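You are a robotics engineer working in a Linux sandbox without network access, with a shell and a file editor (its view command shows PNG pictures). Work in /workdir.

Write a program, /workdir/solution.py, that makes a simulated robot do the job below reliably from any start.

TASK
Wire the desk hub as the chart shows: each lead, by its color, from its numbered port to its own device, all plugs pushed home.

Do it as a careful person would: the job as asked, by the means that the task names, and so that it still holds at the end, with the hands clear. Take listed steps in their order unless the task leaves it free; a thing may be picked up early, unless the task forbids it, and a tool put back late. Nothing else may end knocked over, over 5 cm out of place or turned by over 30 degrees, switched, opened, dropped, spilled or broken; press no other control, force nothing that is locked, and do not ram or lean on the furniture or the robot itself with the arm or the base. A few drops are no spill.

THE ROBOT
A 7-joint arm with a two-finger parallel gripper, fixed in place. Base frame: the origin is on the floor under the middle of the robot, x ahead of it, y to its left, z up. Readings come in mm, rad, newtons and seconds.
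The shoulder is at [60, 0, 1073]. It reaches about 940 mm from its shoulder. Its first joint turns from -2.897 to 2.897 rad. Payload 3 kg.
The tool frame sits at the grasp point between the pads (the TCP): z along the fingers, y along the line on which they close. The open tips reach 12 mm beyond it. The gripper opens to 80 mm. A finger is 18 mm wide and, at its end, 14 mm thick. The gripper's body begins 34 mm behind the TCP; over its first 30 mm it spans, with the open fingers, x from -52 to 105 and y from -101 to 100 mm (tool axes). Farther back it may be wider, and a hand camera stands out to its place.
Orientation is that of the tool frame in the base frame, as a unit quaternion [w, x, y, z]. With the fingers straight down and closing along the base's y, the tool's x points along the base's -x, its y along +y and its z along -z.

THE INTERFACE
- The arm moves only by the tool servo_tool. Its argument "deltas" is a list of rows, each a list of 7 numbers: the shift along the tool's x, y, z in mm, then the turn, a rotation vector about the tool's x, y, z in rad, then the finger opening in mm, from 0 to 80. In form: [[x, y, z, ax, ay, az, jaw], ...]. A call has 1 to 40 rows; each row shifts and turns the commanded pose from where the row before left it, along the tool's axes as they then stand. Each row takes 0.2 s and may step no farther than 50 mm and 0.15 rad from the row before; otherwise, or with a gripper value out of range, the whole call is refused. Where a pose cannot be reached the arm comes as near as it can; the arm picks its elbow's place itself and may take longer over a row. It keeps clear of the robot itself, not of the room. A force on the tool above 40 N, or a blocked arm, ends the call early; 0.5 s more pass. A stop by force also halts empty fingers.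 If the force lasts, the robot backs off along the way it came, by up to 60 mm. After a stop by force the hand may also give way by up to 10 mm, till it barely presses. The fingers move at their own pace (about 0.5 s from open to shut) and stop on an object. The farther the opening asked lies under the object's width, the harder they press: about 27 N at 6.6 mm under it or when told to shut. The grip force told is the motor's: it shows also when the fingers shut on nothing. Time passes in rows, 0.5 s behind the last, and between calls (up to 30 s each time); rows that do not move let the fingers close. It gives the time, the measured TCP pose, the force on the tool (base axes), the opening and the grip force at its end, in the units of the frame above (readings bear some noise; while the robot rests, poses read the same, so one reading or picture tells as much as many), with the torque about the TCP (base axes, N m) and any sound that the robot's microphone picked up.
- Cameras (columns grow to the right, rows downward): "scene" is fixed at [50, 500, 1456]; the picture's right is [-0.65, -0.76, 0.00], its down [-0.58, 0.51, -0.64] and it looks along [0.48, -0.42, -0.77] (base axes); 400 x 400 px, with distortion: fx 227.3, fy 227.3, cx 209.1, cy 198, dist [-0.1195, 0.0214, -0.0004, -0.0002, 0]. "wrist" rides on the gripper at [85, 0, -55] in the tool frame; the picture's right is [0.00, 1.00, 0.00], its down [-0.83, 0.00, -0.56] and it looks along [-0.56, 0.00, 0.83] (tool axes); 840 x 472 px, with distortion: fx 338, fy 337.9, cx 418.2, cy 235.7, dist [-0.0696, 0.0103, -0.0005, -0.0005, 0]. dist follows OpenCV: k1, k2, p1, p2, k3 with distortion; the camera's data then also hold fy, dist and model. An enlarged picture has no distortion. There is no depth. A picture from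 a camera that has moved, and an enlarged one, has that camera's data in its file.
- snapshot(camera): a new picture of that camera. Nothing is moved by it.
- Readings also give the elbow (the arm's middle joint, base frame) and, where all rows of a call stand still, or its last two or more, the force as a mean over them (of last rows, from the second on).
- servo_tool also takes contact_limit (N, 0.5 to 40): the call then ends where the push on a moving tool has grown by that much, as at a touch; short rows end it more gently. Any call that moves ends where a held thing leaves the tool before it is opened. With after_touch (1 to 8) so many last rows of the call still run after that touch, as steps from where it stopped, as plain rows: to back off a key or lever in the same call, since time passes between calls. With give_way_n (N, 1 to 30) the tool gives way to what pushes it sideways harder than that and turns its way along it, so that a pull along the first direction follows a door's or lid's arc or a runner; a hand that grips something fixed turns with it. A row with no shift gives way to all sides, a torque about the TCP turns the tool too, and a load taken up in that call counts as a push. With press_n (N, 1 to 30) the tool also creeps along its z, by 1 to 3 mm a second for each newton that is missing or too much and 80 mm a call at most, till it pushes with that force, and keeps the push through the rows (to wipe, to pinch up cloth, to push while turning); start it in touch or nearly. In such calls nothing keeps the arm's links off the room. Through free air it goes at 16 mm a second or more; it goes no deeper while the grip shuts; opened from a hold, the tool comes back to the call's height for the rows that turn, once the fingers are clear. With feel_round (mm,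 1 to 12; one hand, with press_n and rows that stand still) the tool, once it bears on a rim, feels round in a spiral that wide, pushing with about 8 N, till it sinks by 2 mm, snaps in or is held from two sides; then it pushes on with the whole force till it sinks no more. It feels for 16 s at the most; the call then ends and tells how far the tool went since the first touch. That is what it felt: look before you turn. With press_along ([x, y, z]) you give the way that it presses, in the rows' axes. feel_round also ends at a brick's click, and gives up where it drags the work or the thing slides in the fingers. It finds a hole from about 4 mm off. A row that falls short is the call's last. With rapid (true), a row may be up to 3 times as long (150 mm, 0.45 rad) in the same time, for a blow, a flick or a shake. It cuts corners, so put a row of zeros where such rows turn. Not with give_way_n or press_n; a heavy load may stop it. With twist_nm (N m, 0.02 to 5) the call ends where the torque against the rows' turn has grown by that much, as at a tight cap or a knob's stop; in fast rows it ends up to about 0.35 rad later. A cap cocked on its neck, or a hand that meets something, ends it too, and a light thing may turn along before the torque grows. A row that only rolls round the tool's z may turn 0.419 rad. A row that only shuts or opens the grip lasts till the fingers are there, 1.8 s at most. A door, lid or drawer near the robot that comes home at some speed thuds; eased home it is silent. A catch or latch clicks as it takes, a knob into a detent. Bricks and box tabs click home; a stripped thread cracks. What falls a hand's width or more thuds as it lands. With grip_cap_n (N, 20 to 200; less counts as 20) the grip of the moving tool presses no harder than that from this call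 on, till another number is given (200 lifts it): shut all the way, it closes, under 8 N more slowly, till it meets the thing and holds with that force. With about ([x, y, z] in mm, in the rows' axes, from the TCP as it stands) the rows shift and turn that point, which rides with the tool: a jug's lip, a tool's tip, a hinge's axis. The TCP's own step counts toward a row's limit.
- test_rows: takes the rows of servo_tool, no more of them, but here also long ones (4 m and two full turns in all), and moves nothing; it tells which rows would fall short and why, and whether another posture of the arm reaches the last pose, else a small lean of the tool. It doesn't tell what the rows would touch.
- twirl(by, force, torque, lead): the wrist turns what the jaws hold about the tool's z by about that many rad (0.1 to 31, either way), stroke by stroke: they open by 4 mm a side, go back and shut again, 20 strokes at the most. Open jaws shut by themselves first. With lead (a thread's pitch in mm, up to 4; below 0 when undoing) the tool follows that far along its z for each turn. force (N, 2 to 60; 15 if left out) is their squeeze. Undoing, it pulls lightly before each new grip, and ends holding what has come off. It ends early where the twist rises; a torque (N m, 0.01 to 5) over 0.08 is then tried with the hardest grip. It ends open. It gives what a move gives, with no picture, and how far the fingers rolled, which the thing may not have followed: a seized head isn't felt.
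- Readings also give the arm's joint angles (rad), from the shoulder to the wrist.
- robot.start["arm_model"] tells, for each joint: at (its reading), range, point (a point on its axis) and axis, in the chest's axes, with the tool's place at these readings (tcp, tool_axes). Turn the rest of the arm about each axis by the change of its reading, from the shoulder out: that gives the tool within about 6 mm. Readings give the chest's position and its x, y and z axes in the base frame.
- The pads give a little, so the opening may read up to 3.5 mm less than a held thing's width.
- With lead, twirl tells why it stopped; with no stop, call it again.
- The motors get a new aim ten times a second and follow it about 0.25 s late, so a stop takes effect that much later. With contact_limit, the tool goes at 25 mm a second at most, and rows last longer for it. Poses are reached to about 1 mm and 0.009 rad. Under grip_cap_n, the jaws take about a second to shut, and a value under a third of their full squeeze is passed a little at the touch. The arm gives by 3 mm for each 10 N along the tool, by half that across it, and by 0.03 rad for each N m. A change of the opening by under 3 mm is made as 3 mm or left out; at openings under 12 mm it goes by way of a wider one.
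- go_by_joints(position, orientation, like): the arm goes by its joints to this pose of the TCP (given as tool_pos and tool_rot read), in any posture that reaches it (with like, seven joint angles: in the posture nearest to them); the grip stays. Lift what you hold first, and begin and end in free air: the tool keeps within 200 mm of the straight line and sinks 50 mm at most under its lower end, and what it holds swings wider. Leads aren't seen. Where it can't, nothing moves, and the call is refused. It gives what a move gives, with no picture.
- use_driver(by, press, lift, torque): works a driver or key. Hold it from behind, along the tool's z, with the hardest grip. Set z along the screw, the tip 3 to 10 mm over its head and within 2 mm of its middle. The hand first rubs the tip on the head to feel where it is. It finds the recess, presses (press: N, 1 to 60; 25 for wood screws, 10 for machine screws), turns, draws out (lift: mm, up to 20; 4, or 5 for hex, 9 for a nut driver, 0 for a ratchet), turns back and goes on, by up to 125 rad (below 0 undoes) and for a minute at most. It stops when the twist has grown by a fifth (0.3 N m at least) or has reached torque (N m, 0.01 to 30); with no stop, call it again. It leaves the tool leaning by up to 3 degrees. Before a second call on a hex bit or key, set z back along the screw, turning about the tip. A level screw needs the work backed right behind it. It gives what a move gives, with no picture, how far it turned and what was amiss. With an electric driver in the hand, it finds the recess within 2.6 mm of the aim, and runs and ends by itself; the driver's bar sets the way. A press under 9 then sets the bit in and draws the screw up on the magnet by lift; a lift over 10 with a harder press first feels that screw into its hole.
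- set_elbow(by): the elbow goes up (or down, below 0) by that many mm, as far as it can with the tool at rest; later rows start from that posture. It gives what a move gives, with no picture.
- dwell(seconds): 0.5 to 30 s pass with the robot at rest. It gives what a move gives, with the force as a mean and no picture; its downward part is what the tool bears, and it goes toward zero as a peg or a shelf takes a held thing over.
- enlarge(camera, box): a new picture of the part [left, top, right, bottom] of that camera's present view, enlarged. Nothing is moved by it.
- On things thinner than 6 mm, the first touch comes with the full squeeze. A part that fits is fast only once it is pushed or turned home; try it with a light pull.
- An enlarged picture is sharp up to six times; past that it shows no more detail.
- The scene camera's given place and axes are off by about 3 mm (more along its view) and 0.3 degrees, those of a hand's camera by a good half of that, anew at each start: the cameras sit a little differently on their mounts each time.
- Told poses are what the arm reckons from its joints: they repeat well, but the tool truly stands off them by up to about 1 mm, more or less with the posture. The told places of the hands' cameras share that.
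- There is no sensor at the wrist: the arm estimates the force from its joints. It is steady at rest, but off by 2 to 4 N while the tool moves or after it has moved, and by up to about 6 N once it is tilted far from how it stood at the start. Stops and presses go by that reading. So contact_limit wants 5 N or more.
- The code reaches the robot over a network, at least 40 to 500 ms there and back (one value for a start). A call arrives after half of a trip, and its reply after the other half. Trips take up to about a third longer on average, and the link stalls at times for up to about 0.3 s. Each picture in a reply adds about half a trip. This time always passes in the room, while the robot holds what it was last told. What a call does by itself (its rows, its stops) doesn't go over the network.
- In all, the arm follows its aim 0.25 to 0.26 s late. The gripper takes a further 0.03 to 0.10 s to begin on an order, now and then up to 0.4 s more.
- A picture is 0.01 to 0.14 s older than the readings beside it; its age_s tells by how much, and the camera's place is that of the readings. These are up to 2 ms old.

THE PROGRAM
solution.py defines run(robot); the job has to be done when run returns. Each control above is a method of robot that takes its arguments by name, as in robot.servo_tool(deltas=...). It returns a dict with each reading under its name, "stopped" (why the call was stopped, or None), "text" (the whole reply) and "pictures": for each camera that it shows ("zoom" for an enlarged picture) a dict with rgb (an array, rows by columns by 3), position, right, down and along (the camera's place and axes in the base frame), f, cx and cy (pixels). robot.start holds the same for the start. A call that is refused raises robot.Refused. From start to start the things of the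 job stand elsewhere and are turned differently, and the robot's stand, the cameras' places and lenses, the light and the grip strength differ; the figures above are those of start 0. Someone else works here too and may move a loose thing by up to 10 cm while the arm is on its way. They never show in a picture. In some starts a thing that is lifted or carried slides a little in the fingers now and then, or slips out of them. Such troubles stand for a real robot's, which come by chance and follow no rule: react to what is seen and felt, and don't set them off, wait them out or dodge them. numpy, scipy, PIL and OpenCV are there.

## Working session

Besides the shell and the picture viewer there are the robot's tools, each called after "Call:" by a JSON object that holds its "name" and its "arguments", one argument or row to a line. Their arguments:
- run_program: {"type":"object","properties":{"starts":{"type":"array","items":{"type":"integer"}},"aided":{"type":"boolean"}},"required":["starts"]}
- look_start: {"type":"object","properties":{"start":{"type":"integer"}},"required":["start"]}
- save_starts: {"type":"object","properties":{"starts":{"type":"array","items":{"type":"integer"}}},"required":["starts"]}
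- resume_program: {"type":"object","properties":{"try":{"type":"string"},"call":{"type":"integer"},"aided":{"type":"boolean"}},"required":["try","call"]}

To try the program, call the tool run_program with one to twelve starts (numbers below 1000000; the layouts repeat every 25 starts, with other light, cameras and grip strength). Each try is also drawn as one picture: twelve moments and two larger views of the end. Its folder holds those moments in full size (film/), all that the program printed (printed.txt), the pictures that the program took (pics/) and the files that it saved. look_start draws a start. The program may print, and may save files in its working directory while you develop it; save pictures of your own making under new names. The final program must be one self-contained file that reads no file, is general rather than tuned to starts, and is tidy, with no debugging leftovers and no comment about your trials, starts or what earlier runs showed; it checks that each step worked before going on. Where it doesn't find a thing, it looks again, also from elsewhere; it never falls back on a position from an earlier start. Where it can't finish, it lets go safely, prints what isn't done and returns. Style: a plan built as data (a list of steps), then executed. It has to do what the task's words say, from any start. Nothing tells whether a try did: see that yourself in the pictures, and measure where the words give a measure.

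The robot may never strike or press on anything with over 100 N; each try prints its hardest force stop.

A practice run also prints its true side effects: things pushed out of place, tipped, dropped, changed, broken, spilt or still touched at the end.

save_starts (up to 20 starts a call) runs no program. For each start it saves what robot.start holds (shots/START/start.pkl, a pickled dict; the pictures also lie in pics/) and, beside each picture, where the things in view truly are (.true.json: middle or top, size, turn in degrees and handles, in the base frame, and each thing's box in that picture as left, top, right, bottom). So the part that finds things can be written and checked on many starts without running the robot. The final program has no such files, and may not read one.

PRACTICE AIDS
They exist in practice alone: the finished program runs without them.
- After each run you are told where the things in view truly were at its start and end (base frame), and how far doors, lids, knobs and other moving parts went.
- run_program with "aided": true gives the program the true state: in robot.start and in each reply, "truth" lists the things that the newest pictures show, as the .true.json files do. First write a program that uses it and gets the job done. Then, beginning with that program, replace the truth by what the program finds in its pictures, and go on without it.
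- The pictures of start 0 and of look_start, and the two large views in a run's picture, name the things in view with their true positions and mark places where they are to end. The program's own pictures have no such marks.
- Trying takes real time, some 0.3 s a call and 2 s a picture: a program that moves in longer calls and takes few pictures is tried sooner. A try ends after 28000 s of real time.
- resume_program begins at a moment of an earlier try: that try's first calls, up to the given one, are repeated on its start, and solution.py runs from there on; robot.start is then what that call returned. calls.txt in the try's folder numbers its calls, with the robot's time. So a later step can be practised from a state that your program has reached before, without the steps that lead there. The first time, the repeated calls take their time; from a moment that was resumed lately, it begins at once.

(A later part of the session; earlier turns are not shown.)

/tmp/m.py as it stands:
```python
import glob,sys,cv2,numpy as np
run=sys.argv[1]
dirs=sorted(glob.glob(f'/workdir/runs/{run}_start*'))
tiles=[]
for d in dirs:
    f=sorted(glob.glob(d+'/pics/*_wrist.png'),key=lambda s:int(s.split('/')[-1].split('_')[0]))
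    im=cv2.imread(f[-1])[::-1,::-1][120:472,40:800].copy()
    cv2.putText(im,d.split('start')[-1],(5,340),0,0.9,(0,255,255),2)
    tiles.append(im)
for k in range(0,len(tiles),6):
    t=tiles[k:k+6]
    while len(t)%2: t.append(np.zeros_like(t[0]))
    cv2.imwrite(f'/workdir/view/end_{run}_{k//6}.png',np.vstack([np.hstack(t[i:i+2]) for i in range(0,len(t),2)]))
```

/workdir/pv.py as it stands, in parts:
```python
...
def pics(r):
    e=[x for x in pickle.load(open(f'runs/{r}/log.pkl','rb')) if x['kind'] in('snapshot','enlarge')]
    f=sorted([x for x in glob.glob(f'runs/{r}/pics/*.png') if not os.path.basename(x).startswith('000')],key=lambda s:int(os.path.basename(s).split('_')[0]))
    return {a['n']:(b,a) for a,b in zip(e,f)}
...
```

View /workdir/view/end_042_0.png

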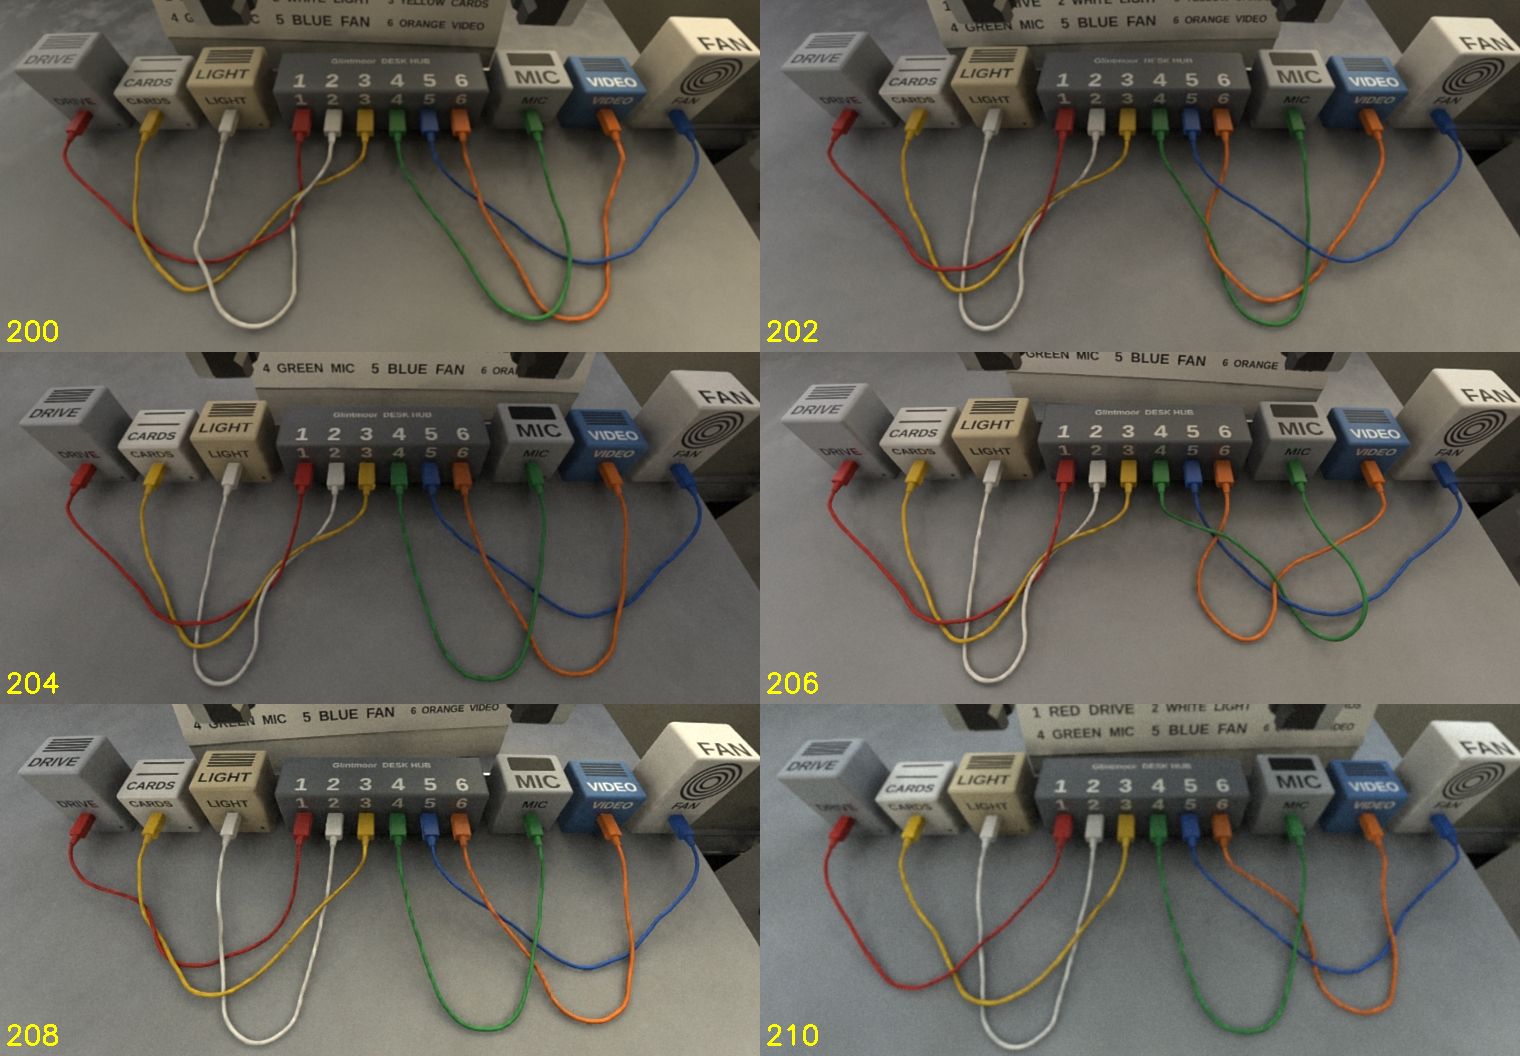

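View /workdir/view/end_042_1.png

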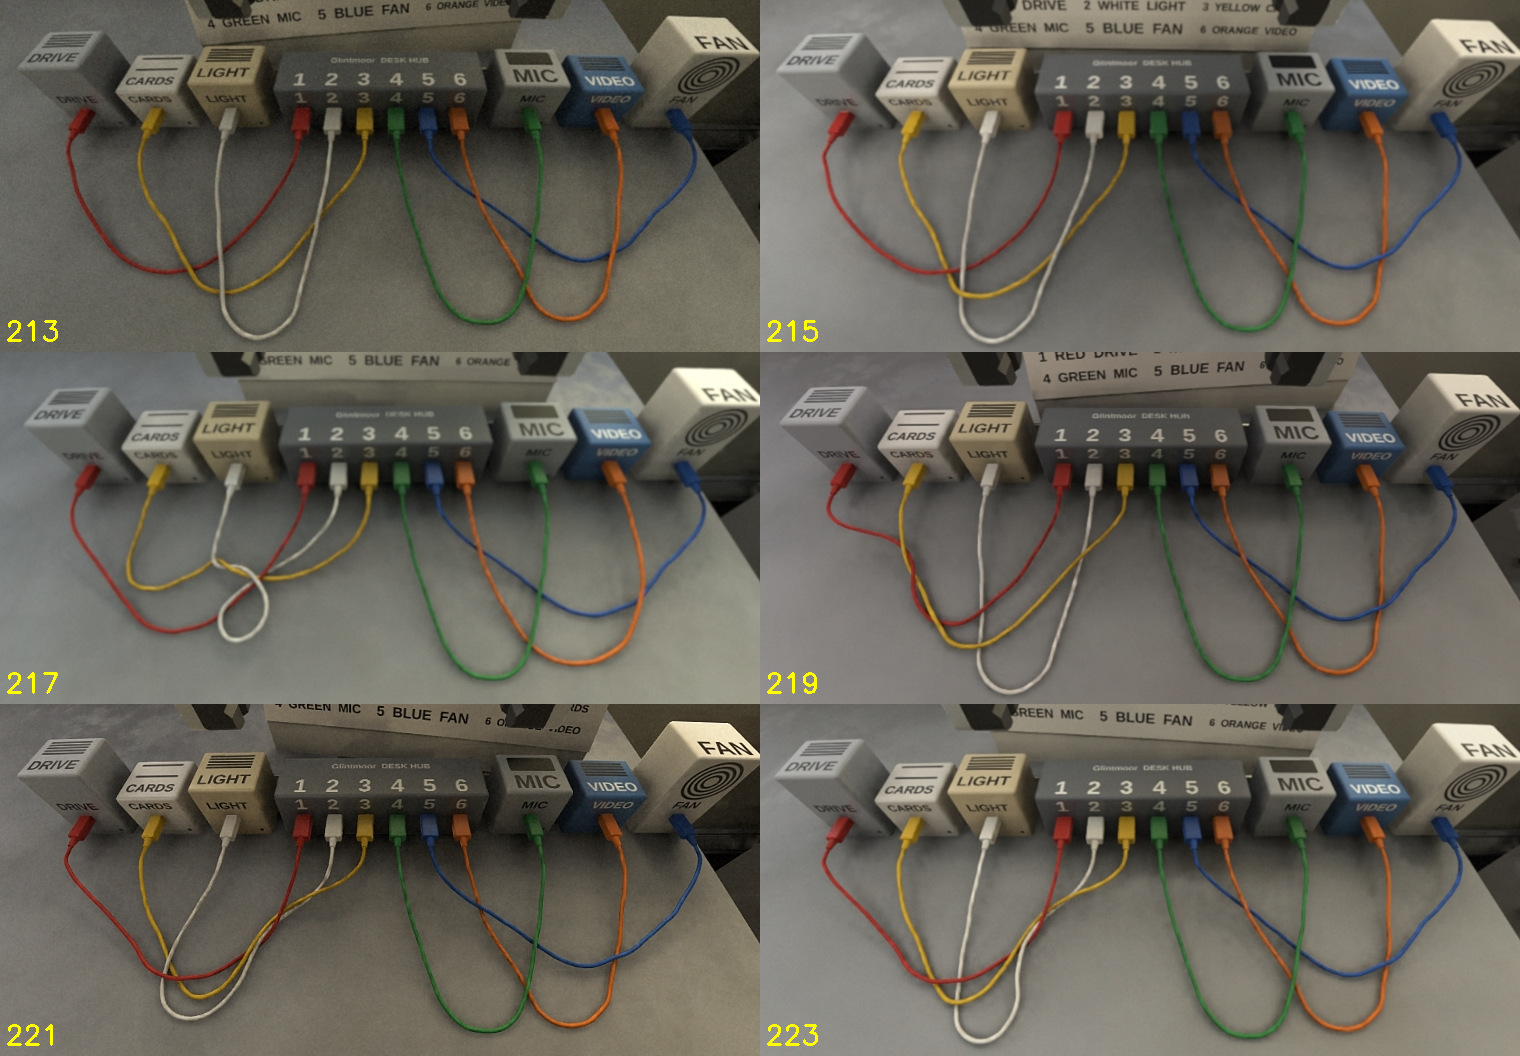

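Call:
{"name": "run_program", "arguments": {
  "starts": [301,303,305,307,309,311,312,314,316,318,320,322],
  "aided": false
}}

```text
start 301: the program ran to its end; ended at 862 s after 490 calls; force stops 0; side effects: none; picture: runs/043_start301/film.png
truly, at the start (base frame, mm): red lead middle [451.0, 287.0, 742.0]; red wide plug middle [568.0, 327.0, 745.0], turned -57.0 degrees; red small plug middle [535.0, 376.0, 745.0], turned -57.0 degrees; yellow lead middle [282.0, 380.0, 742.0]; yellow wide plug middle [393.0, 435.0, 745.0], turned -49.0 degrees; yellow small plug middle [353.0, 480.0, 745.0], turned -49.0 degrees; white lead middle [411.0, 170.0, 740.0]; white wide plug middle [518.0, 235.0, 745.0], turned -43.0 degrees; white small plug middle [472.0, 277.0, 746.0], turned -47.0 degrees; green lead middle [711.0, -43.0, 742.0]; green wide plug middle [752.0, 73.0, 745.0], turned -34.0 degrees; green small plug middle [801.0, 39.0, 745.0], turned -34.0 degrees; orange lead middle [598.0, 144.0, 742.0]; orange wide plug middle [620.0, 265.0, 745.0], turned -23.0 degrees; orange small plug middle [671.0, 241.0, 745.0], turned -34.0 degrees; blue lead middle [645.0, 135.0, 744.0]
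truly, at the end (base frame, mm): red lead middle [463.0, 453.0, 758.0]; red wide plug middle [612.0, 435.0, 776.0], turned -46.0 degrees; red small plug middle [430.0, 615.0, 776.0], turned -44.0 degrees; yellow lead middle [495.0, 409.0, 756.0]; yellow wide plug middle [659.0, 387.0, 776.0], turned -47.0 degrees; yellow small plug middle [492.0, 553.0, 776.0], turned -45.0 degrees; white lead middle [511.0, 371.0, 758.0]; white wide plug middle [636.0, 411.0, 776.0], turned -46.0 degrees; white small plug middle [556.0, 492.0, 776.0], turned -45.0 degrees; green lead middle [655.0, 231.0, 758.0]; green wide plug middle [684.0, 363.0, 776.0], turned -45.0 degrees; green small plug middle [788.0, 257.0, 776.0], turned -45.0 degrees; orange lead middle [712.0, 176.0, 756.0]; orange wide plug middle [732.0, 315.0, 776.0], turned -45.0 degrees; orange small plug middle [850.0, 195.0, 776.0], turned -45.0 degrees; blue lead middle [748.0, 171.0, 756.0]
All six leads are plugged in.

start 303: the program ran to its end; ended at 924 s after 534 calls; force stops 0; side effects: none; picture: runs/043_start303/film.png
truly, at the start (base frame, mm): red lead middle [180.0, 414.0, 743.0]; red wide plug middle [238.0, 527.0, 745.0], turned -19.0 degrees; red small plug middle [181.0, 530.0, 745.0], turned -17.0 degrees; yellow lead middle [-22.0, 460.0, 742.0]; yellow wide plug middle [12.0, 579.0, 745.0], turned -2.0 degrees; yellow small plug middle [-48.0, 580.0, 745.0], turned -2.0 degrees; white lead middle [109.0, 437.0, 742.0]; white wide plug middle [112.0, 562.0, 745.0], turned 11.0 degrees; white small plug middle [54.0, 547.0, 745.0], turned 13.0 degrees; green lead middle [608.0, 419.0, 742.0]; green wide plug middle [539.0, 521.0, 745.0], turned 20.0 degrees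; green small plug middle [596.0, 540.0, 745.0], turned 20.0 degrees; orange lead middle [323.0, 395.0, 742.0]; orange wide plug middle [281.0, 511.0, 745.0], turned 6.0 degrees; orange small plug middle [341.0, 516.0, 745.0], turned 6.0 degrees; blue lead middle [422.0, 483.0, 742.0]
truly, at the end (base frame, mm): red lead middle [62.0, 545.0, 758.0]; red wide plug middle [175.0, 640.0, 776.0], turned 0.0 degrees; red small plug middle [-81.0, 639.0, 776.0], turned 0.0 degrees; yellow lead middle [113.0, 543.0, 759.0]; yellow wide plug middle [243.0, 640.0, 776.0], turned 0.0 degrees; yellow small plug middle [7.0, 639.0, 776.0], turned 0.0 degrees; white lead middle [133.0, 529.0, 757.0]; white wide plug middle [210.0, 640.0, 776.0], turned 1.0 degrees; white small plug middle [95.0, 641.0, 776.0], turned 0.0 degrees; green lead middle [350.0, 526.0, 758.0]; green wide plug middle [278.0, 640.0, 776.0], turned 0.0 degrees; green small plug middle [425.0, 639.0, 776.0], turned 0.0 degrees; orange lead middle [430.0, 527.0, 756.0]; orange wide plug middle [346.0, 640.0, 776.0], turned 0.0 degrees; orange small plug middle [513.0, 639.0, 776.0], turned 0.0 degrees; blue lead middle [458.0, 549.0, 756.0]
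All six leads are plugged in.

start 305: the program ran to its end; ended at 1086 s after 539 calls; force stops 0; side effects: none; picture: runs/043_start305/film.png
truly, at the start (base frame, mm): red lead middle [459.0, 274.0, 742.0]; red wide plug middle [574.0, 316.0, 745.0], turned -58.0 degrees; red small plug middle [541.0, 364.0, 745.0], turned -51.0 degrees; yellow lead middle [305.0, 415.0, 742.0]; yellow wide plug middle [378.0, 514.0, 745.0], turned -22.0 degrees; yellow small plug middle [322.0, 536.0, 745.0], turned -22.0 degrees; white lead middle [398.0, 274.0, 744.0]; white wide plug middle [461.0, 381.0, 745.0], turned -16.0 degrees; white small plug middle [403.0, 398.0, 745.0], turned -15.0 degrees; green lead middle [693.0, -65.0, 742.0]; green wide plug middle [714.0, 57.0, 745.0], turned -24.0 degrees; green small plug middle [768.0, 32.0, 745.0], turned -24.0 degrees; orange lead middle [482.0, 143.0, 742.0]; orange wide plug middle [566.0, 234.0, 745.0], turned -57.0 degrees; orange small plug middle [598.0, 183.0, 745.0], turned -57.0 degrees; blue lead middle [576.0, 60.0, 742.0]
truly, at the end (base frame, mm): red lead middle [429.0, 413.0, 758.0]; red wide plug middle [577.0, 400.0, 776.0], turned -45.0 degrees; red small plug middle [395.0, 580.0, 776.0], turned -45.0 degrees; yellow lead middle [464.0, 375.0, 758.0]; yellow wide plug middle [625.0, 352.0, 776.0], turned -45.0 degrees; yellow small plug middle [457.0, 518.0, 776.0], turned -45.0 degrees; white lead middle [468.0, 352.0, 757.0]; white wide plug middle [601.0, 375.0, 776.0], turned -44.0 degrees; white small plug middle [520.0, 457.0, 776.0], turned -45.0 degrees; green lead middle [620.0, 195.0, 758.0]; green wide plug middle [649.0, 328.0, 776.0], turned -45.0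 degrees; green small plug middle [753.0, 222.0, 776.0], turned -45.0 degrees; orange lead middle [677.0, 140.0, 756.0]; orange wide plug middle [697.0, 279.0, 776.0], turned -45.0 degrees; orange small plug middle [815.0, 160.0, 776.0], turned -45.0 degrees; blue lead middle [712.0, 136.0, 757.0]
All six leads are plugged in.

start 307: the program ran to its end; ended at 1321 s after 694 calls; force stops 0; side effects: none; picture: runs/043_start307/film.png
truly, at the start (base frame, mm): red lead middle [240.0, 510.0, 742.0]; red wide plug middle [290.0, 629.0, 745.0], turned 12.0 degrees; red small plug middle [231.0, 616.0, 745.0], turned 12.0 degrees; yellow lead middle [-29.0, 503.0, 742.0]; yellow wide plug middle [12.0, 620.0, 745.0], turned -5.0 degrees; yellow small plug middle [-47.0, 624.0, 745.0], turned -5.0 degrees; white lead middle [27.0, 427.0, 742.0]; white wide plug middle [123.0, 505.0, 745.0], turned -37.0 degrees; white small plug middle [75.0, 541.0, 745.0], turned -37.0 degrees; green lead middle [579.0, 452.0, 742.0]; green wide plug middle [552.0, 572.0, 745.0], turned -1.0 degrees; green small plug middle [612.0, 569.0, 745.0], turned -1.0 degrees; orange lead middle [281.0, 437.0, 742.0]; orange wide plug middle [291.0, 560.0, 745.0], turned -18.0 degrees; orange small plug middle [347.0, 540.0, 745.0], turned -18.0 degrees; blue lead middle [423.0, 511.0, 742.0]
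truly, at the end (base frame, mm): red lead middle [36.0, 545.0, 758.0]; red wide plug middle [175.0, 640.0, 776.0], turned -1.0 degrees; red small plug middle [-81.0, 639.0, 776.0], turned 0.0 degrees; yellow lead middle [124.0, 536.0, 758.0]; yellow wide plug middle [243.0, 640.0, 776.0], turned 0.0 degrees; yellow small plug middle [7.0, 639.0, 776.0], turned 0.0 degrees; white lead middle [150.0, 524.0, 755.0]; white wide plug middle [209.0, 640.0, 776.0], turned 0.0 degrees; white small plug middle [95.0, 641.0, 776.0], turned 0.0 degrees; green lead middle [350.0, 526.0, 758.0]; green wide plug middle [277.0, 640.0, 776.0], turned 0.0 degrees; green small plug middle [425.0, 639.0, 776.0], turned 0.0 degrees; orange lead middle [433.0, 528.0, 757.0]; orange wide plug middle [345.0, 640.0, 776.0], turned 0.0 degrees; orange small plug middle [513.0, 639.0, 776.0], turned 0.0 degrees; blue lead middle [457.0, 550.0, 757.0]
All six leads are plugged in.

start 309: the program ran to its end; ended at 1182 s after 636 calls; force stops 0; side effects: none; picture: runs/043_start309/film.png
truly, at the start (base frame, mm): red lead middle [207.0, 403.0, 742.0]; red wide plug middle [228.0, 524.0, 745.0], turned 4.0 degrees; red small plug middle [169.0, 519.0, 745.0], turned 4.0 degrees; yellow lead middle [-81.0, 428.0, 742.0]; yellow wide plug middle [9.0, 513.0, 745.0], turned -32.0 degrees; yellow small plug middle [-42.0, 544.0, 745.0], turned -32.0 degrees; white lead middle [57.0, 363.0, 742.0]; white wide plug middle [148.0, 447.0, 745.0], turned -33.0 degrees; white small plug middle [98.0, 480.0, 745.0], turned -33.0 degrees; green lead middle [529.0, 463.0, 743.0]; green wide plug middle [553.0, 584.0, 745.0], turned -26.0 degrees; green small plug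 middle [607.0, 557.0, 745.0], turned -27.0 degrees; orange lead middle [324.0, 395.0, 742.0]; orange wide plug middle [288.0, 513.0, 745.0], turned 3.0 degrees; orange small plug middle [348.0, 515.0, 745.0], turned 3.0 degrees; blue lead middle [480.0, 354.0, 743.0]
truly, at the end (base frame, mm): red lead middle [61.0, 495.0, 757.0]; red wide plug middle [175.0, 590.0, 776.0], turned 0.0 degrees; red small plug middle [-81.0, 589.0, 776.0], turned 1.0 degrees; yellow lead middle [113.0, 494.0, 758.0]; yellow wide plug middle [243.0, 590.0, 776.0], turned 0.0 degrees; yellow small plug middle [7.0, 589.0, 776.0], turned 0.0 degrees; white lead middle [134.0, 480.0, 756.0]; white wide plug middle [210.0, 590.0, 776.0], turned 1.0 degrees; white small plug middle [95.0, 591.0, 776.0], turned 0.0 degrees; green lead middle [379.0, 511.0, 761.0]; green wide plug middle [278.0, 590.0, 776.0], turned 1.0 degrees; green small plug middle [425.0, 589.0, 776.0], turned 0.0 degrees; orange lead middle [397.0, 503.0, 761.0]; orange wide plug middle [345.0, 590.0, 776.0], turned -1.0 degrees; orange small plug middle [513.0, 589.0, 776.0], turned -1.0 degrees; blue lead middle [459.0, 500.0, 758.0]
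All six leads are plugged in.

start 311: the program ran to its end; ended at 1036 s after 624 calls; force stops 0; side effects: none; picture: runs/043_start311/film.png
truly, at the start (base frame, mm): red lead middle [478.0, 158.0, 742.0]; red wide plug middle [563.0, 247.0, 745.0], turned -30.0 degrees; red small plug middle [510.0, 276.0, 745.0], turned -30.0 degrees; yellow lead middle [334.0, 341.0, 744.0]; yellow wide plug middle [395.0, 457.0, 745.0], turned -13.0 degrees; yellow small plug middle [328.0, 455.0, 745.0], turned -25.0 degrees; white lead middle [373.0, 321.0, 743.0]; white wide plug middle [485.0, 347.0, 745.0], turned -48.0 degrees; white small plug middle [469.0, 409.0, 745.0], turned -62.0 degrees; green lead middle [629.0, -35.0, 742.0]; green wide plug middle [732.0, 33.0, 745.0], turned -71.0 degrees; green small plug middle [750.0, -24.0, 745.0], turned -71.0 degrees; orange lead middle [571.0, 104.0, 743.0]; orange wide plug middle [636.0, 211.0, 745.0], turned -45.0 degrees; orange small plug middle [676.0, 166.0, 746.0], turned -45.0 degrees; blue lead middle [672.0, 107.0, 742.0]
truly, at the end (base frame, mm): red lead middle [482.0, 373.0, 762.0]; red wide plug middle [612.0, 363.0, 776.0], turned -42.0 degrees; red small plug middle [430.0, 544.0, 776.0], turned -44.0 degrees; yellow lead middle [501.0, 330.0, 759.0]; yellow wide plug middle [660.0, 316.0, 776.0], turned -45.0 degrees; yellow small plug middle [492.0, 482.0, 776.0], turned -44.0 degrees; white lead middle [505.0, 329.0, 759.0]; white wide plug middle [635.0, 341.0, 776.0], turned -47.0 degrees; white small plug middle [555.0, 421.0, 776.0], turned -45.0 degrees; green lead middle [655.0, 160.0, 758.0]; green wide plug middle [684.0, 292.0, 776.0], turned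 -44.0 degrees; green small plug middle [788.0, 187.0, 776.0], turned -45.0 degrees; orange lead middle [713.0, 104.0, 756.0]; orange wide plug middle [732.0, 244.0, 776.0], turned -45.0 degrees; orange small plug middle [850.0, 124.0, 776.0], turned -45.0 degrees; blue lead middle [748.0, 100.0, 757.0]
All six leads are plugged in.

start 312: the program ran to its end; ended at 943 s after 592 calls; force stops 0; side effects: none; picture: runs/043_start312/film.png
truly, at the start (base frame, mm): red lead middle [551.0, 293.0, 742.0]; red wide plug middle [649.0, 367.0, 745.0], turned -40.0 degrees; red small plug middle [602.0, 405.0, 745.0], turned -38.0 degrees; yellow lead middle [315.0, 495.0, 742.0]; yellow wide plug middle [416.0, 566.0, 745.0], turned -41.0 degrees; yellow small plug middle [370.0, 604.0, 745.0], turned -41.0 degrees; white lead middle [381.0, 286.0, 742.0]; white wide plug middle [486.0, 352.0, 745.0], turned -44.0 degrees; white small plug middle [443.0, 393.0, 745.0], turned -44.0 degrees; green lead middle [753.0, 30.0, 742.0]; green wide plug middle [804.0, 143.0, 745.0], turned -40.0 degrees; green small plug middle [850.0, 104.0, 745.0], turned -40.0 degrees; orange lead middle [541.0, 203.0, 744.0]; orange wide plug middle [610.0, 302.0, 747.0], turned -54.0 degrees; orange small plug middle [654.0, 259.0, 745.0], turned -50.0 degrees; blue lead middle [674.0, 82.0, 742.0]
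truly, at the end (base frame, mm): red lead middle [452.0, 455.0, 757.0]; red wide plug middle [612.0, 435.0, 776.0], turned -45.0 degrees; red small plug middle [430.0, 615.0, 776.0], turned -45.0 degrees; yellow lead middle [504.0, 397.0, 758.0]; yellow wide plug middle [660.0, 387.0, 776.0], turned -45.0 degrees; yellow small plug middle [492.0, 553.0, 776.0], turned -45.0 degrees; white lead middle [514.0, 368.0, 755.0]; white wide plug middle [636.0, 411.0, 776.0], turned -45.0 degrees; white small plug middle [556.0, 492.0, 776.0], turned -45.0 degrees; green lead middle [655.0, 231.0, 758.0]; green wide plug middle [684.0, 363.0, 776.0], turned -45.0 degrees; green small plug middle [788.0, 257.0, 776.0], turned -45.0 degrees; orange lead middle [712.0, 176.0, 757.0]; orange wide plug middle [732.0, 315.0, 776.0], turned -45.0 degrees; orange small plug middle [850.0, 195.0, 776.0], turned -45.0 degrees; blue lead middle [748.0, 171.0, 757.0]
All six leads are plugged in.

start 314: the program ran to its end; ended at 986 s after 639 calls; force stops 0; side effects: none; picture: runs/043_start314/film.png
truly, at the start (base frame, mm): red lead middle [413.0, 353.0, 743.0]; red wide plug middle [530.0, 393.0, 745.0], turned -57.0 degrees; red small plug middle [497.0, 442.0, 745.0], turned -57.0 degrees; yellow lead middle [280.0, 575.0, 742.0]; yellow wide plug middle [364.0, 666.0, 745.0], turned -29.0 degrees; yellow small plug middle [311.0, 694.0, 745.0], turned -29.0 degrees; white lead middle [359.0, 391.0, 743.0]; white wide plug middle [418.0, 502.0, 745.0], turned -14.0 degrees; white small plug middle [359.0, 514.0, 745.0], turned -13.0 degrees; green lead middle [693.0, 153.0, 742.0]; green wide plug middle [771.0, 255.0, 745.0], turned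 -63.0 degrees; green small plug middle [797.0, 201.0, 745.0], turned -63.0 degrees; orange lead middle [511.0, 313.0, 742.0]; orange wide plug middle [605.0, 394.0, 745.0], turned -63.0 degrees; orange small plug middle [630.0, 340.0, 745.0], turned -63.0 degrees; blue lead middle [595.0, 139.0, 742.0]
truly, at the end (base frame, mm): red lead middle [400.0, 538.0, 762.0]; red wide plug middle [541.0, 506.0, 776.0], turned 135.0 degrees; red small plug middle [360.0, 686.0, 776.0], turned 137.0 degrees; yellow lead middle [430.0, 472.0, 756.0]; yellow wide plug middle [589.0, 458.0, 776.0], turned -45.0 degrees; yellow small plug middle [421.0, 624.0, 776.0], turned -45.0 degrees; white lead middle [428.0, 478.0, 760.0]; white wide plug middle [565.0, 482.0, 776.0], turned -46.0 degrees; white small plug middle [485.0, 563.0, 776.0], turned -45.0 degrees; green lead middle [610.0, 291.0, 760.0]; green wide plug middle [614.0, 434.0, 776.0], turned -45.0 degrees; green small plug middle [717.0, 328.0, 776.0], turned -45.0 degrees; orange lead middle [647.0, 245.0, 756.0]; orange wide plug middle [661.0, 386.0, 776.0], turned -45.0 degrees; orange small plug middle [779.0, 266.0, 776.0], turned -45.0 degrees; blue lead middle [671.0, 247.0, 762.0]
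All six leads are plugged in.

start 316: the program ran to its end; ended at 1460 s after 984 calls; force stops 0; side effects: none; picture: runs/043_start316/film.png
truly, at the start (base frame, mm): red lead middle [232.0, 560.0, 745.0]; red wide plug middle [334.0, 627.0, 745.0], turned -5.0 degrees; red small plug middle [275.0, 631.0, 745.0], turned -5.0 degrees; yellow lead middle [2.0, 428.0, 742.0]; yellow wide plug middle [0.0, 552.0, 745.0], turned 15.0 degrees; yellow small plug middle [-57.0, 536.0, 745.0], turned 15.0 degrees; white lead middle [168.0, 446.0, 742.0]; white wide plug middle [184.0, 569.0, 745.0], turned 7.0 degrees; white small plug middle [124.0, 562.0, 745.0], turned 7.0 degrees; green lead middle [606.0, 398.0, 743.0]; green wide plug middle [514.0, 479.0, 746.0], turned 35.0 degrees; green small plug middle [564.0, 512.0, 745.0], turned 34.0 degrees; orange lead middle [261.0, 387.0, 742.0]; orange wide plug middle [268.0, 511.0, 745.0], turned -17.0 degrees; orange small plug middle [325.0, 492.0, 745.0], turned -17.0 degrees; blue lead middle [508.0, 461.0, 742.0]
truly, at the end (base frame, mm): red lead middle [68.0, 566.0, 766.0]; red wide plug middle [175.0, 640.0, 776.0], turned 180.0 degrees; red small plug middle [-81.0, 639.0, 776.0], turned 1.0 degrees; yellow lead middle [104.0, 554.0, 758.0]; yellow wide plug middle [243.0, 640.0, 776.0], turned -1.0 degrees; yellow small plug middle [7.0, 639.0, 776.0], turned 0.0 degrees; white lead middle [127.0, 547.0, 757.0]; white wide plug middle [209.0, 640.0, 776.0], turned 1.0 degrees; white small plug middle [95.0, 641.0, 776.0], turned 0.0 degrees; green lead middle [309.0, 561.0, 755.0]; green wide plug middle [277.0, 640.0, 776.0], turned 0.0 degrees; green small plug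 middle [425.0, 639.0, 776.0], turned 0.0 degrees; orange lead middle [428.0, 529.0, 754.0]; orange wide plug middle [345.0, 640.0, 776.0], turned -1.0 degrees; orange small plug middle [513.0, 639.0, 776.0], turned 0.0 degrees; blue lead middle [306.0, 597.0, 770.0]
Not done: blue lead into FAN

start 318: the program ran to its end; ended at 1178 s after 742 calls; force stops 0; side effects: none; picture: runs/043_start318/film.png
truly, at the start (base frame, mm): red lead middle [439.0, -66.0, 742.0]; red wide plug middle [544.0, -131.0, 745.0], turned -108.0 degrees; red small plug middle [561.0, -73.0, 745.0], turned -108.0 degrees; yellow lead middle [319.0, 41.0, 743.0]; yellow wide plug middle [436.0, 80.0, 746.0], turned -57.0 degrees; yellow small plug middle [403.0, 130.0, 745.0], turned -57.0 degrees; white lead middle [454.0, 73.0, 742.0]; white wide plug middle [577.0, 62.0, 745.0], turned -81.0 degrees; white small plug middle [568.0, 121.0, 745.0], turned -81.0 degrees; green lead middle [417.0, -416.0, 742.0]; green wide plug middle [535.0, -453.0, 745.0], turned -122.0 degrees; green small plug middle [502.0, -503.0, 745.0], turned -122.0 degrees; orange lead middle [467.0, -245.0, 742.0]; orange wide plug middle [566.0, -232.0, 745.0], turned -70.0 degrees; orange small plug middle [586.0, -289.0, 745.0], turned -70.0 degrees; blue lead middle [360.0, -293.0, 742.0]
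truly, at the end (base frame, mm): red lead middle [495.0, 39.0, 758.0]; red wide plug middle [590.0, -75.0, 776.0], turned -90.0 degrees; red small plug middle [589.0, 181.0, 776.0], turned -89.0 degrees; yellow lead middle [493.0, -14.0, 757.0]; yellow wide plug middle [590.0, -143.0, 776.0], turned -92.0 degrees; yellow small plug middle [589.0, 93.0, 776.0], turned -90.0 degrees; white lead middle [480.0, -30.0, 756.0]; white wide plug middle [590.0, -109.0, 776.0], turned -89.0 degrees; white small plug middle [591.0, 5.0, 776.0], turned -90.0 degrees; green lead middle [476.0, -250.0, 758.0]; green wide plug middle [590.0, -177.0, 776.0], turned -89.0 degrees; green small plug middle [589.0, -325.0, 776.0], turned -90.0 degrees; orange lead middle [490.0, -303.0, 755.0]; orange wide plug middle [590.0, -245.0, 776.0], turned -90.0 degrees; orange small plug middle [589.0, -413.0, 776.0], turned -90.0 degrees; blue lead middle [500.0, -357.0, 758.0]
All six leads are plugged in.

start 320: the program ran to its end; ended at 1311 s after 642 calls; force stops 0; side effects: none; picture: runs/043_start320/film.png
truly, at the start (base frame, mm): red lead middle [244.0, 505.0, 742.0]; red wide plug middle [267.0, 626.0, 745.0], turned 3.0 degrees; red small plug middle [207.0, 621.0, 745.0], turned 3.0 degrees; yellow lead middle [34.0, 479.0, 742.0]; white lead middle [203.0, 415.0, 743.0]; white wide plug middle [245.0, 531.0, 745.0], turned -4.0 degrees; white small plug middle [185.0, 538.0, 745.0], turned -6.0 degrees; green lead middle [548.0, 462.0, 744.0]; green wide plug middle [569.0, 581.0, 745.0], turned -19.0 degrees; green small plug middle [625.0, 559.0, 745.0], turned -23.0 degrees; orange lead middle [348.0, 401.0, 742.0]; orange wide plug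 middle [328.0, 523.0, 745.0], turned -5.0 degrees; orange small plug middle [387.0, 517.0, 745.0], turned -5.0 degrees; blue lead middle [461.0, 497.0, 743.0]; blue wide plug middle [406.0, 608.0, 745.0], turned 14.0 degrees; blue small plug middle [464.0, 620.0, 745.0], turned 9.0 degrees
truly, at the end (base frame, mm): red lead middle [105.0, 542.0, 757.0]; red wide plug middle [225.0, 640.0, 776.0], turned 0.0 degrees; red small plug middle [-31.0, 639.0, 776.0], turned 1.0 degrees; yellow lead middle [158.0, 544.0, 761.0]; yellow wide plug middle [293.0, 640.0, 776.0], turned 0.0 degrees; yellow small plug middle [57.0, 639.0, 776.0], turned 0.0 degrees; white lead middle [204.0, 524.0, 754.0]; white wide plug middle [259.0, 640.0, 775.0], turned -1.0 degrees; white small plug middle [145.0, 641.0, 776.0], turned 0.0 degrees; green lead middle [399.0, 526.0, 758.0]; green wide plug middle [327.0, 640.0, 776.0], turned 0.0 degrees; green small plug middle [475.0, 639.0, 776.0], turned 0.0 degrees; orange lead middle [479.0, 528.0, 757.0]; orange wide plug middle [395.0, 640.0, 776.0], turned 0.0 degrees; orange small plug middle [563.0, 639.0, 776.0], turned 0.0 degrees; blue lead middle [509.0, 550.0, 755.0]
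All six leads are plugged in.

start 322: the program ran to its end; ended at 1029 s after 667 calls; force stops 0; side effects: none; picture: runs/043_start322/film.png
truly, at the start (base frame, mm): red lead middle [557.0, 264.0, 742.0]; red wide plug middle [634.0, 361.0, 745.0], turned -24.0 degrees; red small plug middle [578.0, 385.0, 745.0], turned -24.0 degrees; yellow lead middle [264.0, 378.0, 742.0]; yellow wide plug middle [374.0, 433.0, 745.0], turned -49.0 degrees; yellow small plug middle [334.0, 477.0, 745.0], turned -49.0 degrees; white lead middle [406.0, 386.0, 742.0]; white wide plug middle [503.0, 462.0, 745.0], turned -38.0 degrees; white small plug middle [456.0, 499.0, 745.0], turned -38.0 degrees; green lead middle [737.0, 126.0, 743.0]; green wide plug middle [838.0, 197.0, 745.0], turned -77.0 degrees; green small plug middle [851.0, 138.0, 745.0], turned -77.0 degrees; orange lead middle [658.0, 200.0, 742.0]; orange wide plug middle [695.0, 316.0, 745.0], turned -28.0 degrees; orange small plug middle [747.0, 286.0, 745.0], turned -29.0 degrees; blue lead middle [664.0, 54.0, 742.0]
truly, at the end (base frame, mm): red lead middle [462.0, 449.0, 757.0]; red wide plug middle [612.0, 435.0, 776.0], turned -45.0 degrees; red small plug middle [430.0, 615.0, 776.0], turned -44.0 degrees; yellow lead middle [501.0, 412.0, 758.0]; yellow wide plug middle [660.0, 387.0, 776.0], turned -45.0 degrees; yellow small plug middle [492.0, 553.0, 776.0], turned -45.0 degrees; white lead middle [505.0, 388.0, 755.0]; white wide plug middle [636.0, 411.0, 776.0], turned -44.0 degrees; white small plug middle [556.0, 492.0, 776.0], turned -45.0 degrees; green lead middle [662.0, 266.0, 767.0]; green wide plug middle [683.0, 364.0, 776.0], turned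 -48.0 degrees; green small plug middle [788.0, 257.0, 776.0], turned 135.0 degrees; orange lead middle [710.0, 179.0, 754.0]; orange wide plug middle [732.0, 315.0, 776.0], turned -44.0 degrees; orange small plug middle [850.0, 195.0, 776.0], turned -45.0 degrees; blue lead middle [739.0, 186.0, 763.0]
All six leads are plugged in.
```

```bash
cd /workdir && cmp solution.py runs/043_start316/solution.py && echo same && python3 /tmp/m.py 043; for d in runs/042_start* runs/043_start*; do echo $d $(grep -c enlarge $d/calls.txt) $(cat $d/printed.txt | tail -1); done
```

```text
same
runs/042_start200 12 All six leads are plugged in.
runs/042_start202 12 All six leads are plugged in.
runs/042_start204 12 All six leads are plugged in.
runs/042_start206 12 All six leads are plugged in.
runs/042_start208 13 All six leads are plugged in.
runs/042_start210 12 All six leads are plugged in.
runs/042_start213 12 All six leads are plugged in.
runs/042_start215 14 All six leads are plugged in.
runs/042_start217 13 All six leads are plugged in.
runs/042_start219 12 All six leads are plugged in.
runs/042_start221 12 All six leads are plugged in.
runs/042_start223 13 All six leads are plugged in.
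runs/043_start301 12 All six leads are plugged in.
runs/043_start303 12 All six leads are plugged in.
runs/043_start305 12 All six leads are plugged in.
runs/043_start307 12 All six leads are plugged in.
runs/043_start309 12 All six leads are plugged in.
runs/043_start311 13 All six leads are plugged in.
runs/043_start312 13 All six leads are plugged in.
runs/043_start314 13 All six leads are plugged in.
runs/043_start316 11 Not done: blue lead into FAN
runs/043_start318 12 All six leads are plugged in.
runs/043_start320 12 All six leads are plugged in.
runs/043_start322 12 All six leads are plugged in.
```

View /workdir/view/end_043_0.png

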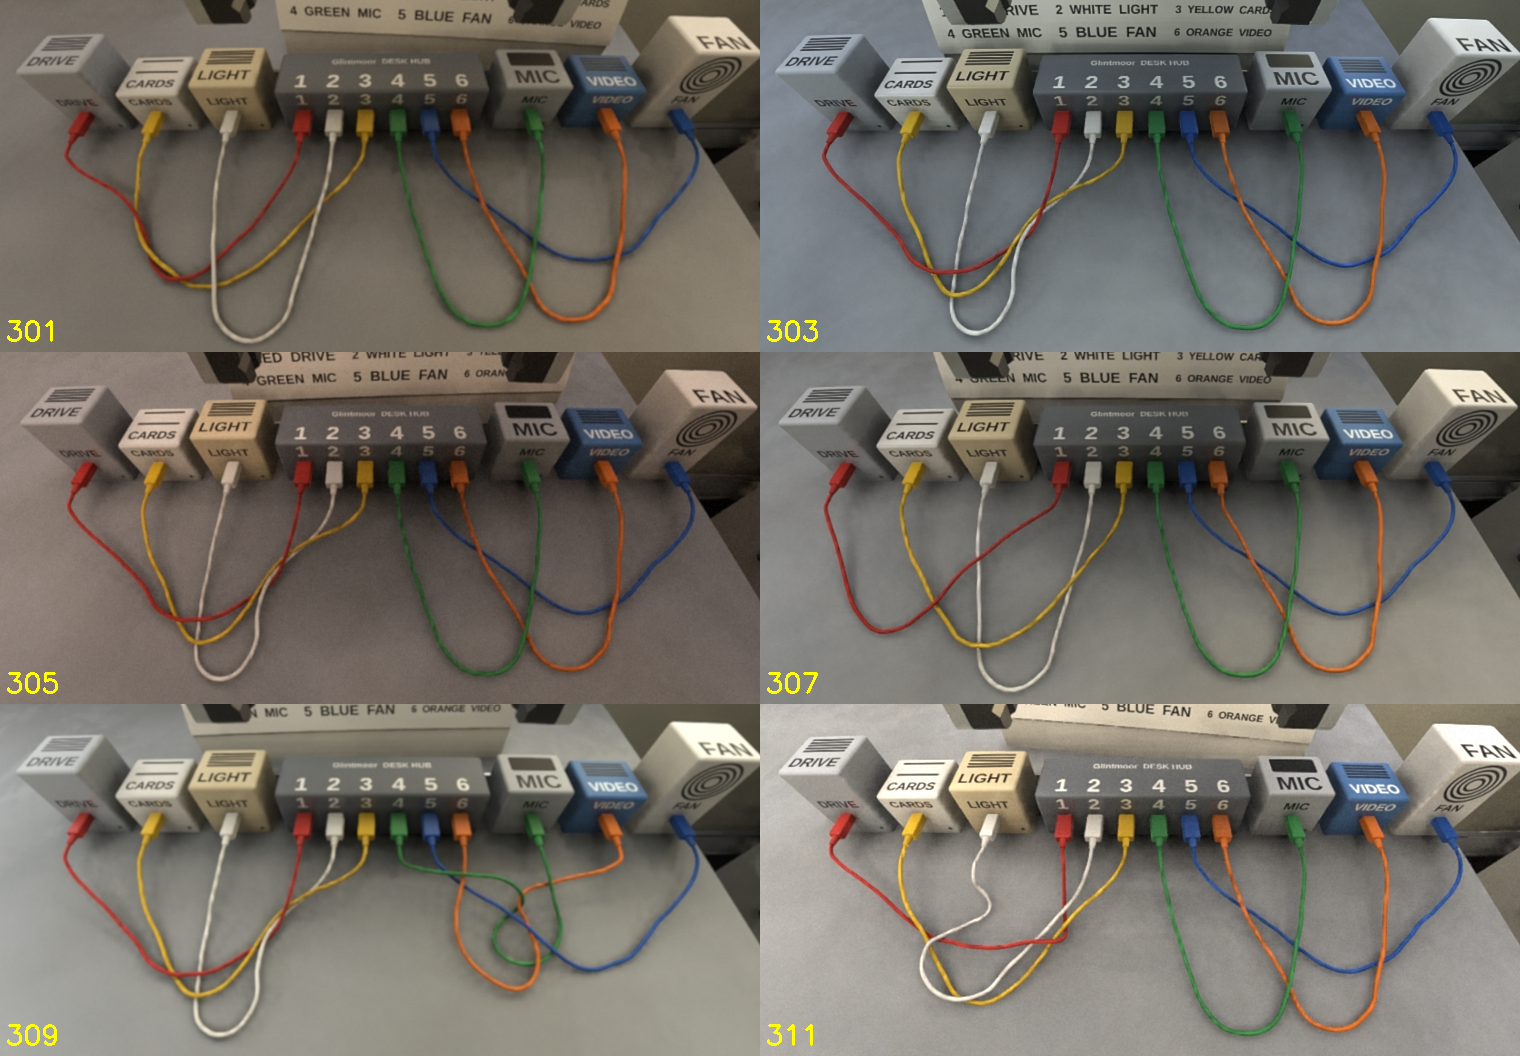

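View /workdir/view/end_043_1.png

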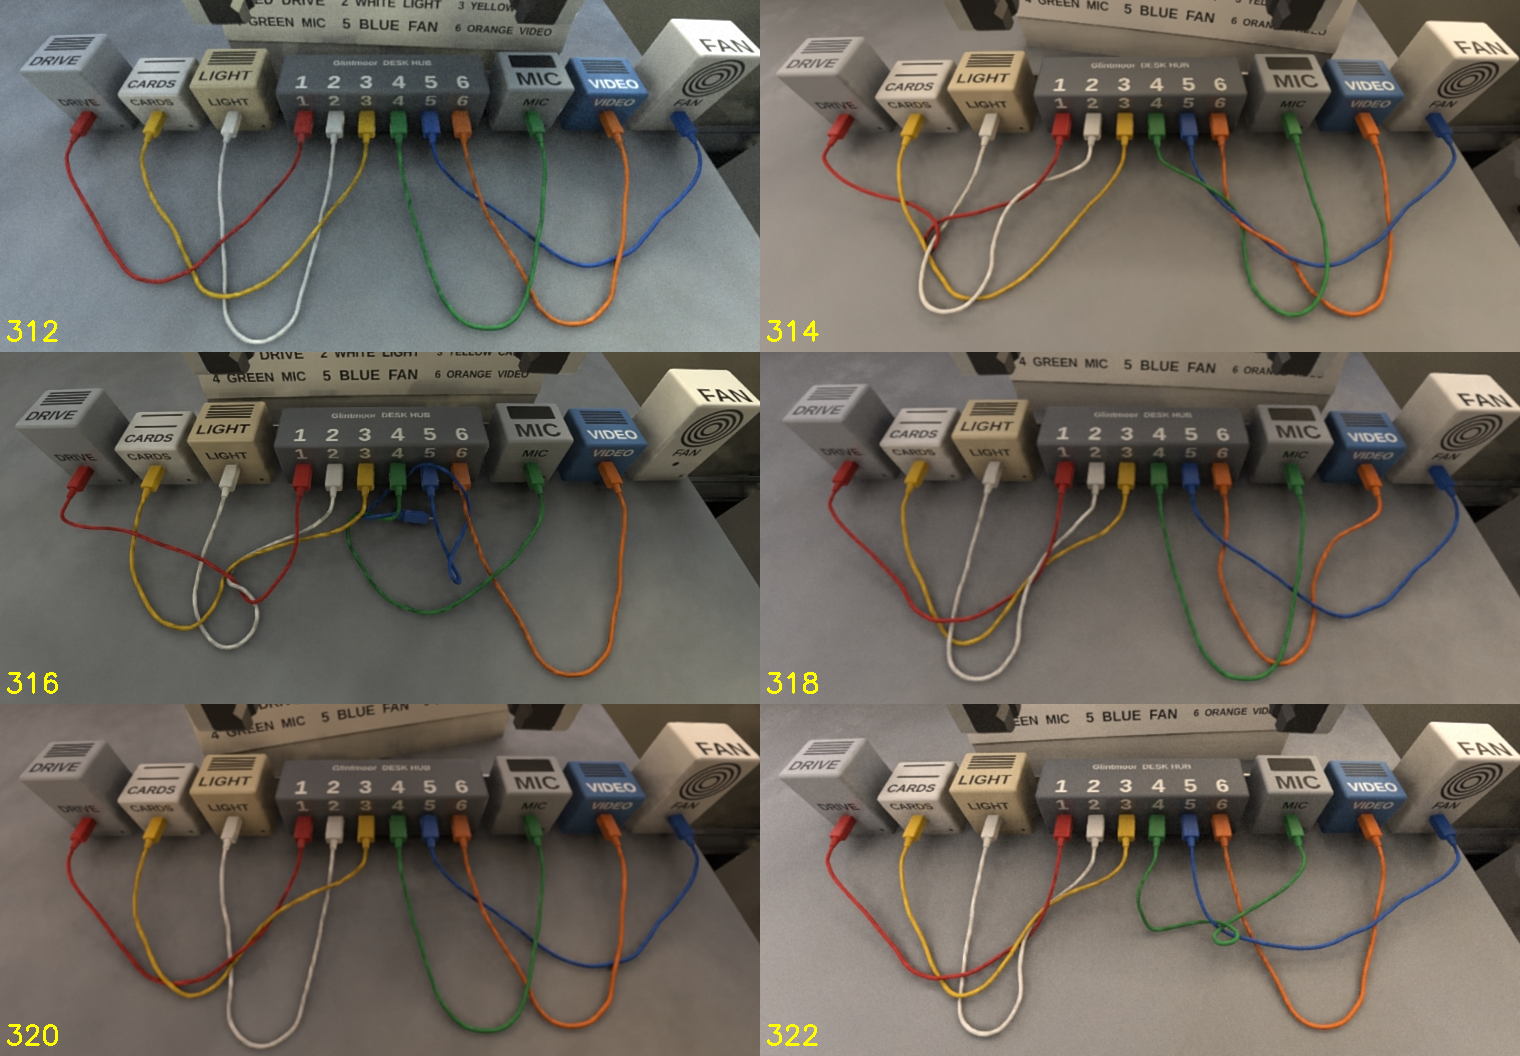

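```bash
cd /workdir && cat > /tmp/s.py <<'E'
import glob,sys,cv2,numpy as np
d=sys.argv[1]; cols=int(sys.argv[2]); sc=float(sys.argv[3])
fs={int(f.split('/')[-1].split('_')[0]):f for f in glob.glob(d+'/pics/*.png') if 'scene' not in f}
ks=sorted(fs)
sel=[min(ks,key=lambda k:abs(k-int(a))) for a in sys.argv[4:]]
t=[]
for k in sel:
    im=cv2.resize(cv2.imread(fs[k])[::-1,::-1],(int(840*sc),int(472*sc)),interpolation=cv2.INTER_AREA).copy()
    cv2.putText(im,str(k),(5,im.shape[0]-8),0,0.7,(0,255,255),2); t.append(im)
while len(t)%cols: t.append(np.zeros_like(t[0]))
cv2.imwrite('/workdir/view/s.png',np.vstack([np.hstack(t[i:i+cols]) for i in range(0,len(t),cols)]))
E
ls runs/043_start316/pics | grep png | sort -n | tr '\n' ' ' | sed 's/_wrist.png//g; s/_zoom.png/z/g'; echo; grep enlarge runs/043_start316/calls.txt
```

```text
000_scene.png 000 003 005 008 011 014 016 019 021 025 029 031 034 036 038 041 045 047 050 053 068 071 073 077 092 095 097 100 114 117 119 122 139 141 143 146 160 162 164 168 181 183 185 189 203 205 208 210 212 214 219 221 223 226 240 242 244 248 260 263 265 267 269 271 274 287 289 291 293 296 298 303 305 307 310 323 325 327 330 344z 354 356 358 360 362 364 380 382 384 387 389 391 407 409 411 413 415 417 419 421 423 425 427 429 432 434 436 438 440 442 459 461 463 466 480z 490 492 494 496 498 500 505 519z 531 533 535 538 547z 557 559 561 564 573z 584 586 588 591 600z 612 614 616 620 629z 639 641 643 646 655z 666 668 670 672 674 676 681 690z 701 703 705 707 709 711 716 730z 740 742 744 748 757z 768 770 772 775 777 779 781 783 785 787 789 791 793 795 797 800 802 804 806 808 810 812 814 816 819 821 823 825 827 829 831 833 835 837 839 841 843 845 847 849 851 853 855 857 859 861 863 865 867 869 872 874 876 878 880 882 884 886 888 890 892 894 896 898 900 902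 904 906 908 910 912 914 916 918 920 922 924 927 929 931 933 935 937 939 941 943 945 947 949 951 953 955 957 959 961 963 965 967 969 971 973 975 977 979 981 984 986 988 990 992 994 996 998 1000 1002 1004 1006 1008 1010 1012 1014 1016 1018 1020 1022 1024 1026 1028 1030 1032 1034 1036 1038 1040 1042 1045 
305 475.6 s enlarge
434 673.9 s enlarge
472 736.1 s enlarge
499 774.4 s enlarge
524 811.9 s enlarge
550 858.5 s enlarge
578 899.7 s enlarge
603 950.4 s enlarge
637 1002.6 s enlarge
675 1068.0 s enlarge
702 1113.5 s enlarge
```

```bash
cd /workdir && python3 /tmp/s.py runs/043_start316 3 0.62 036 212 298 325 356 382 409 427 442 461 494 533 559 586 614
```

```text
(no output)
```

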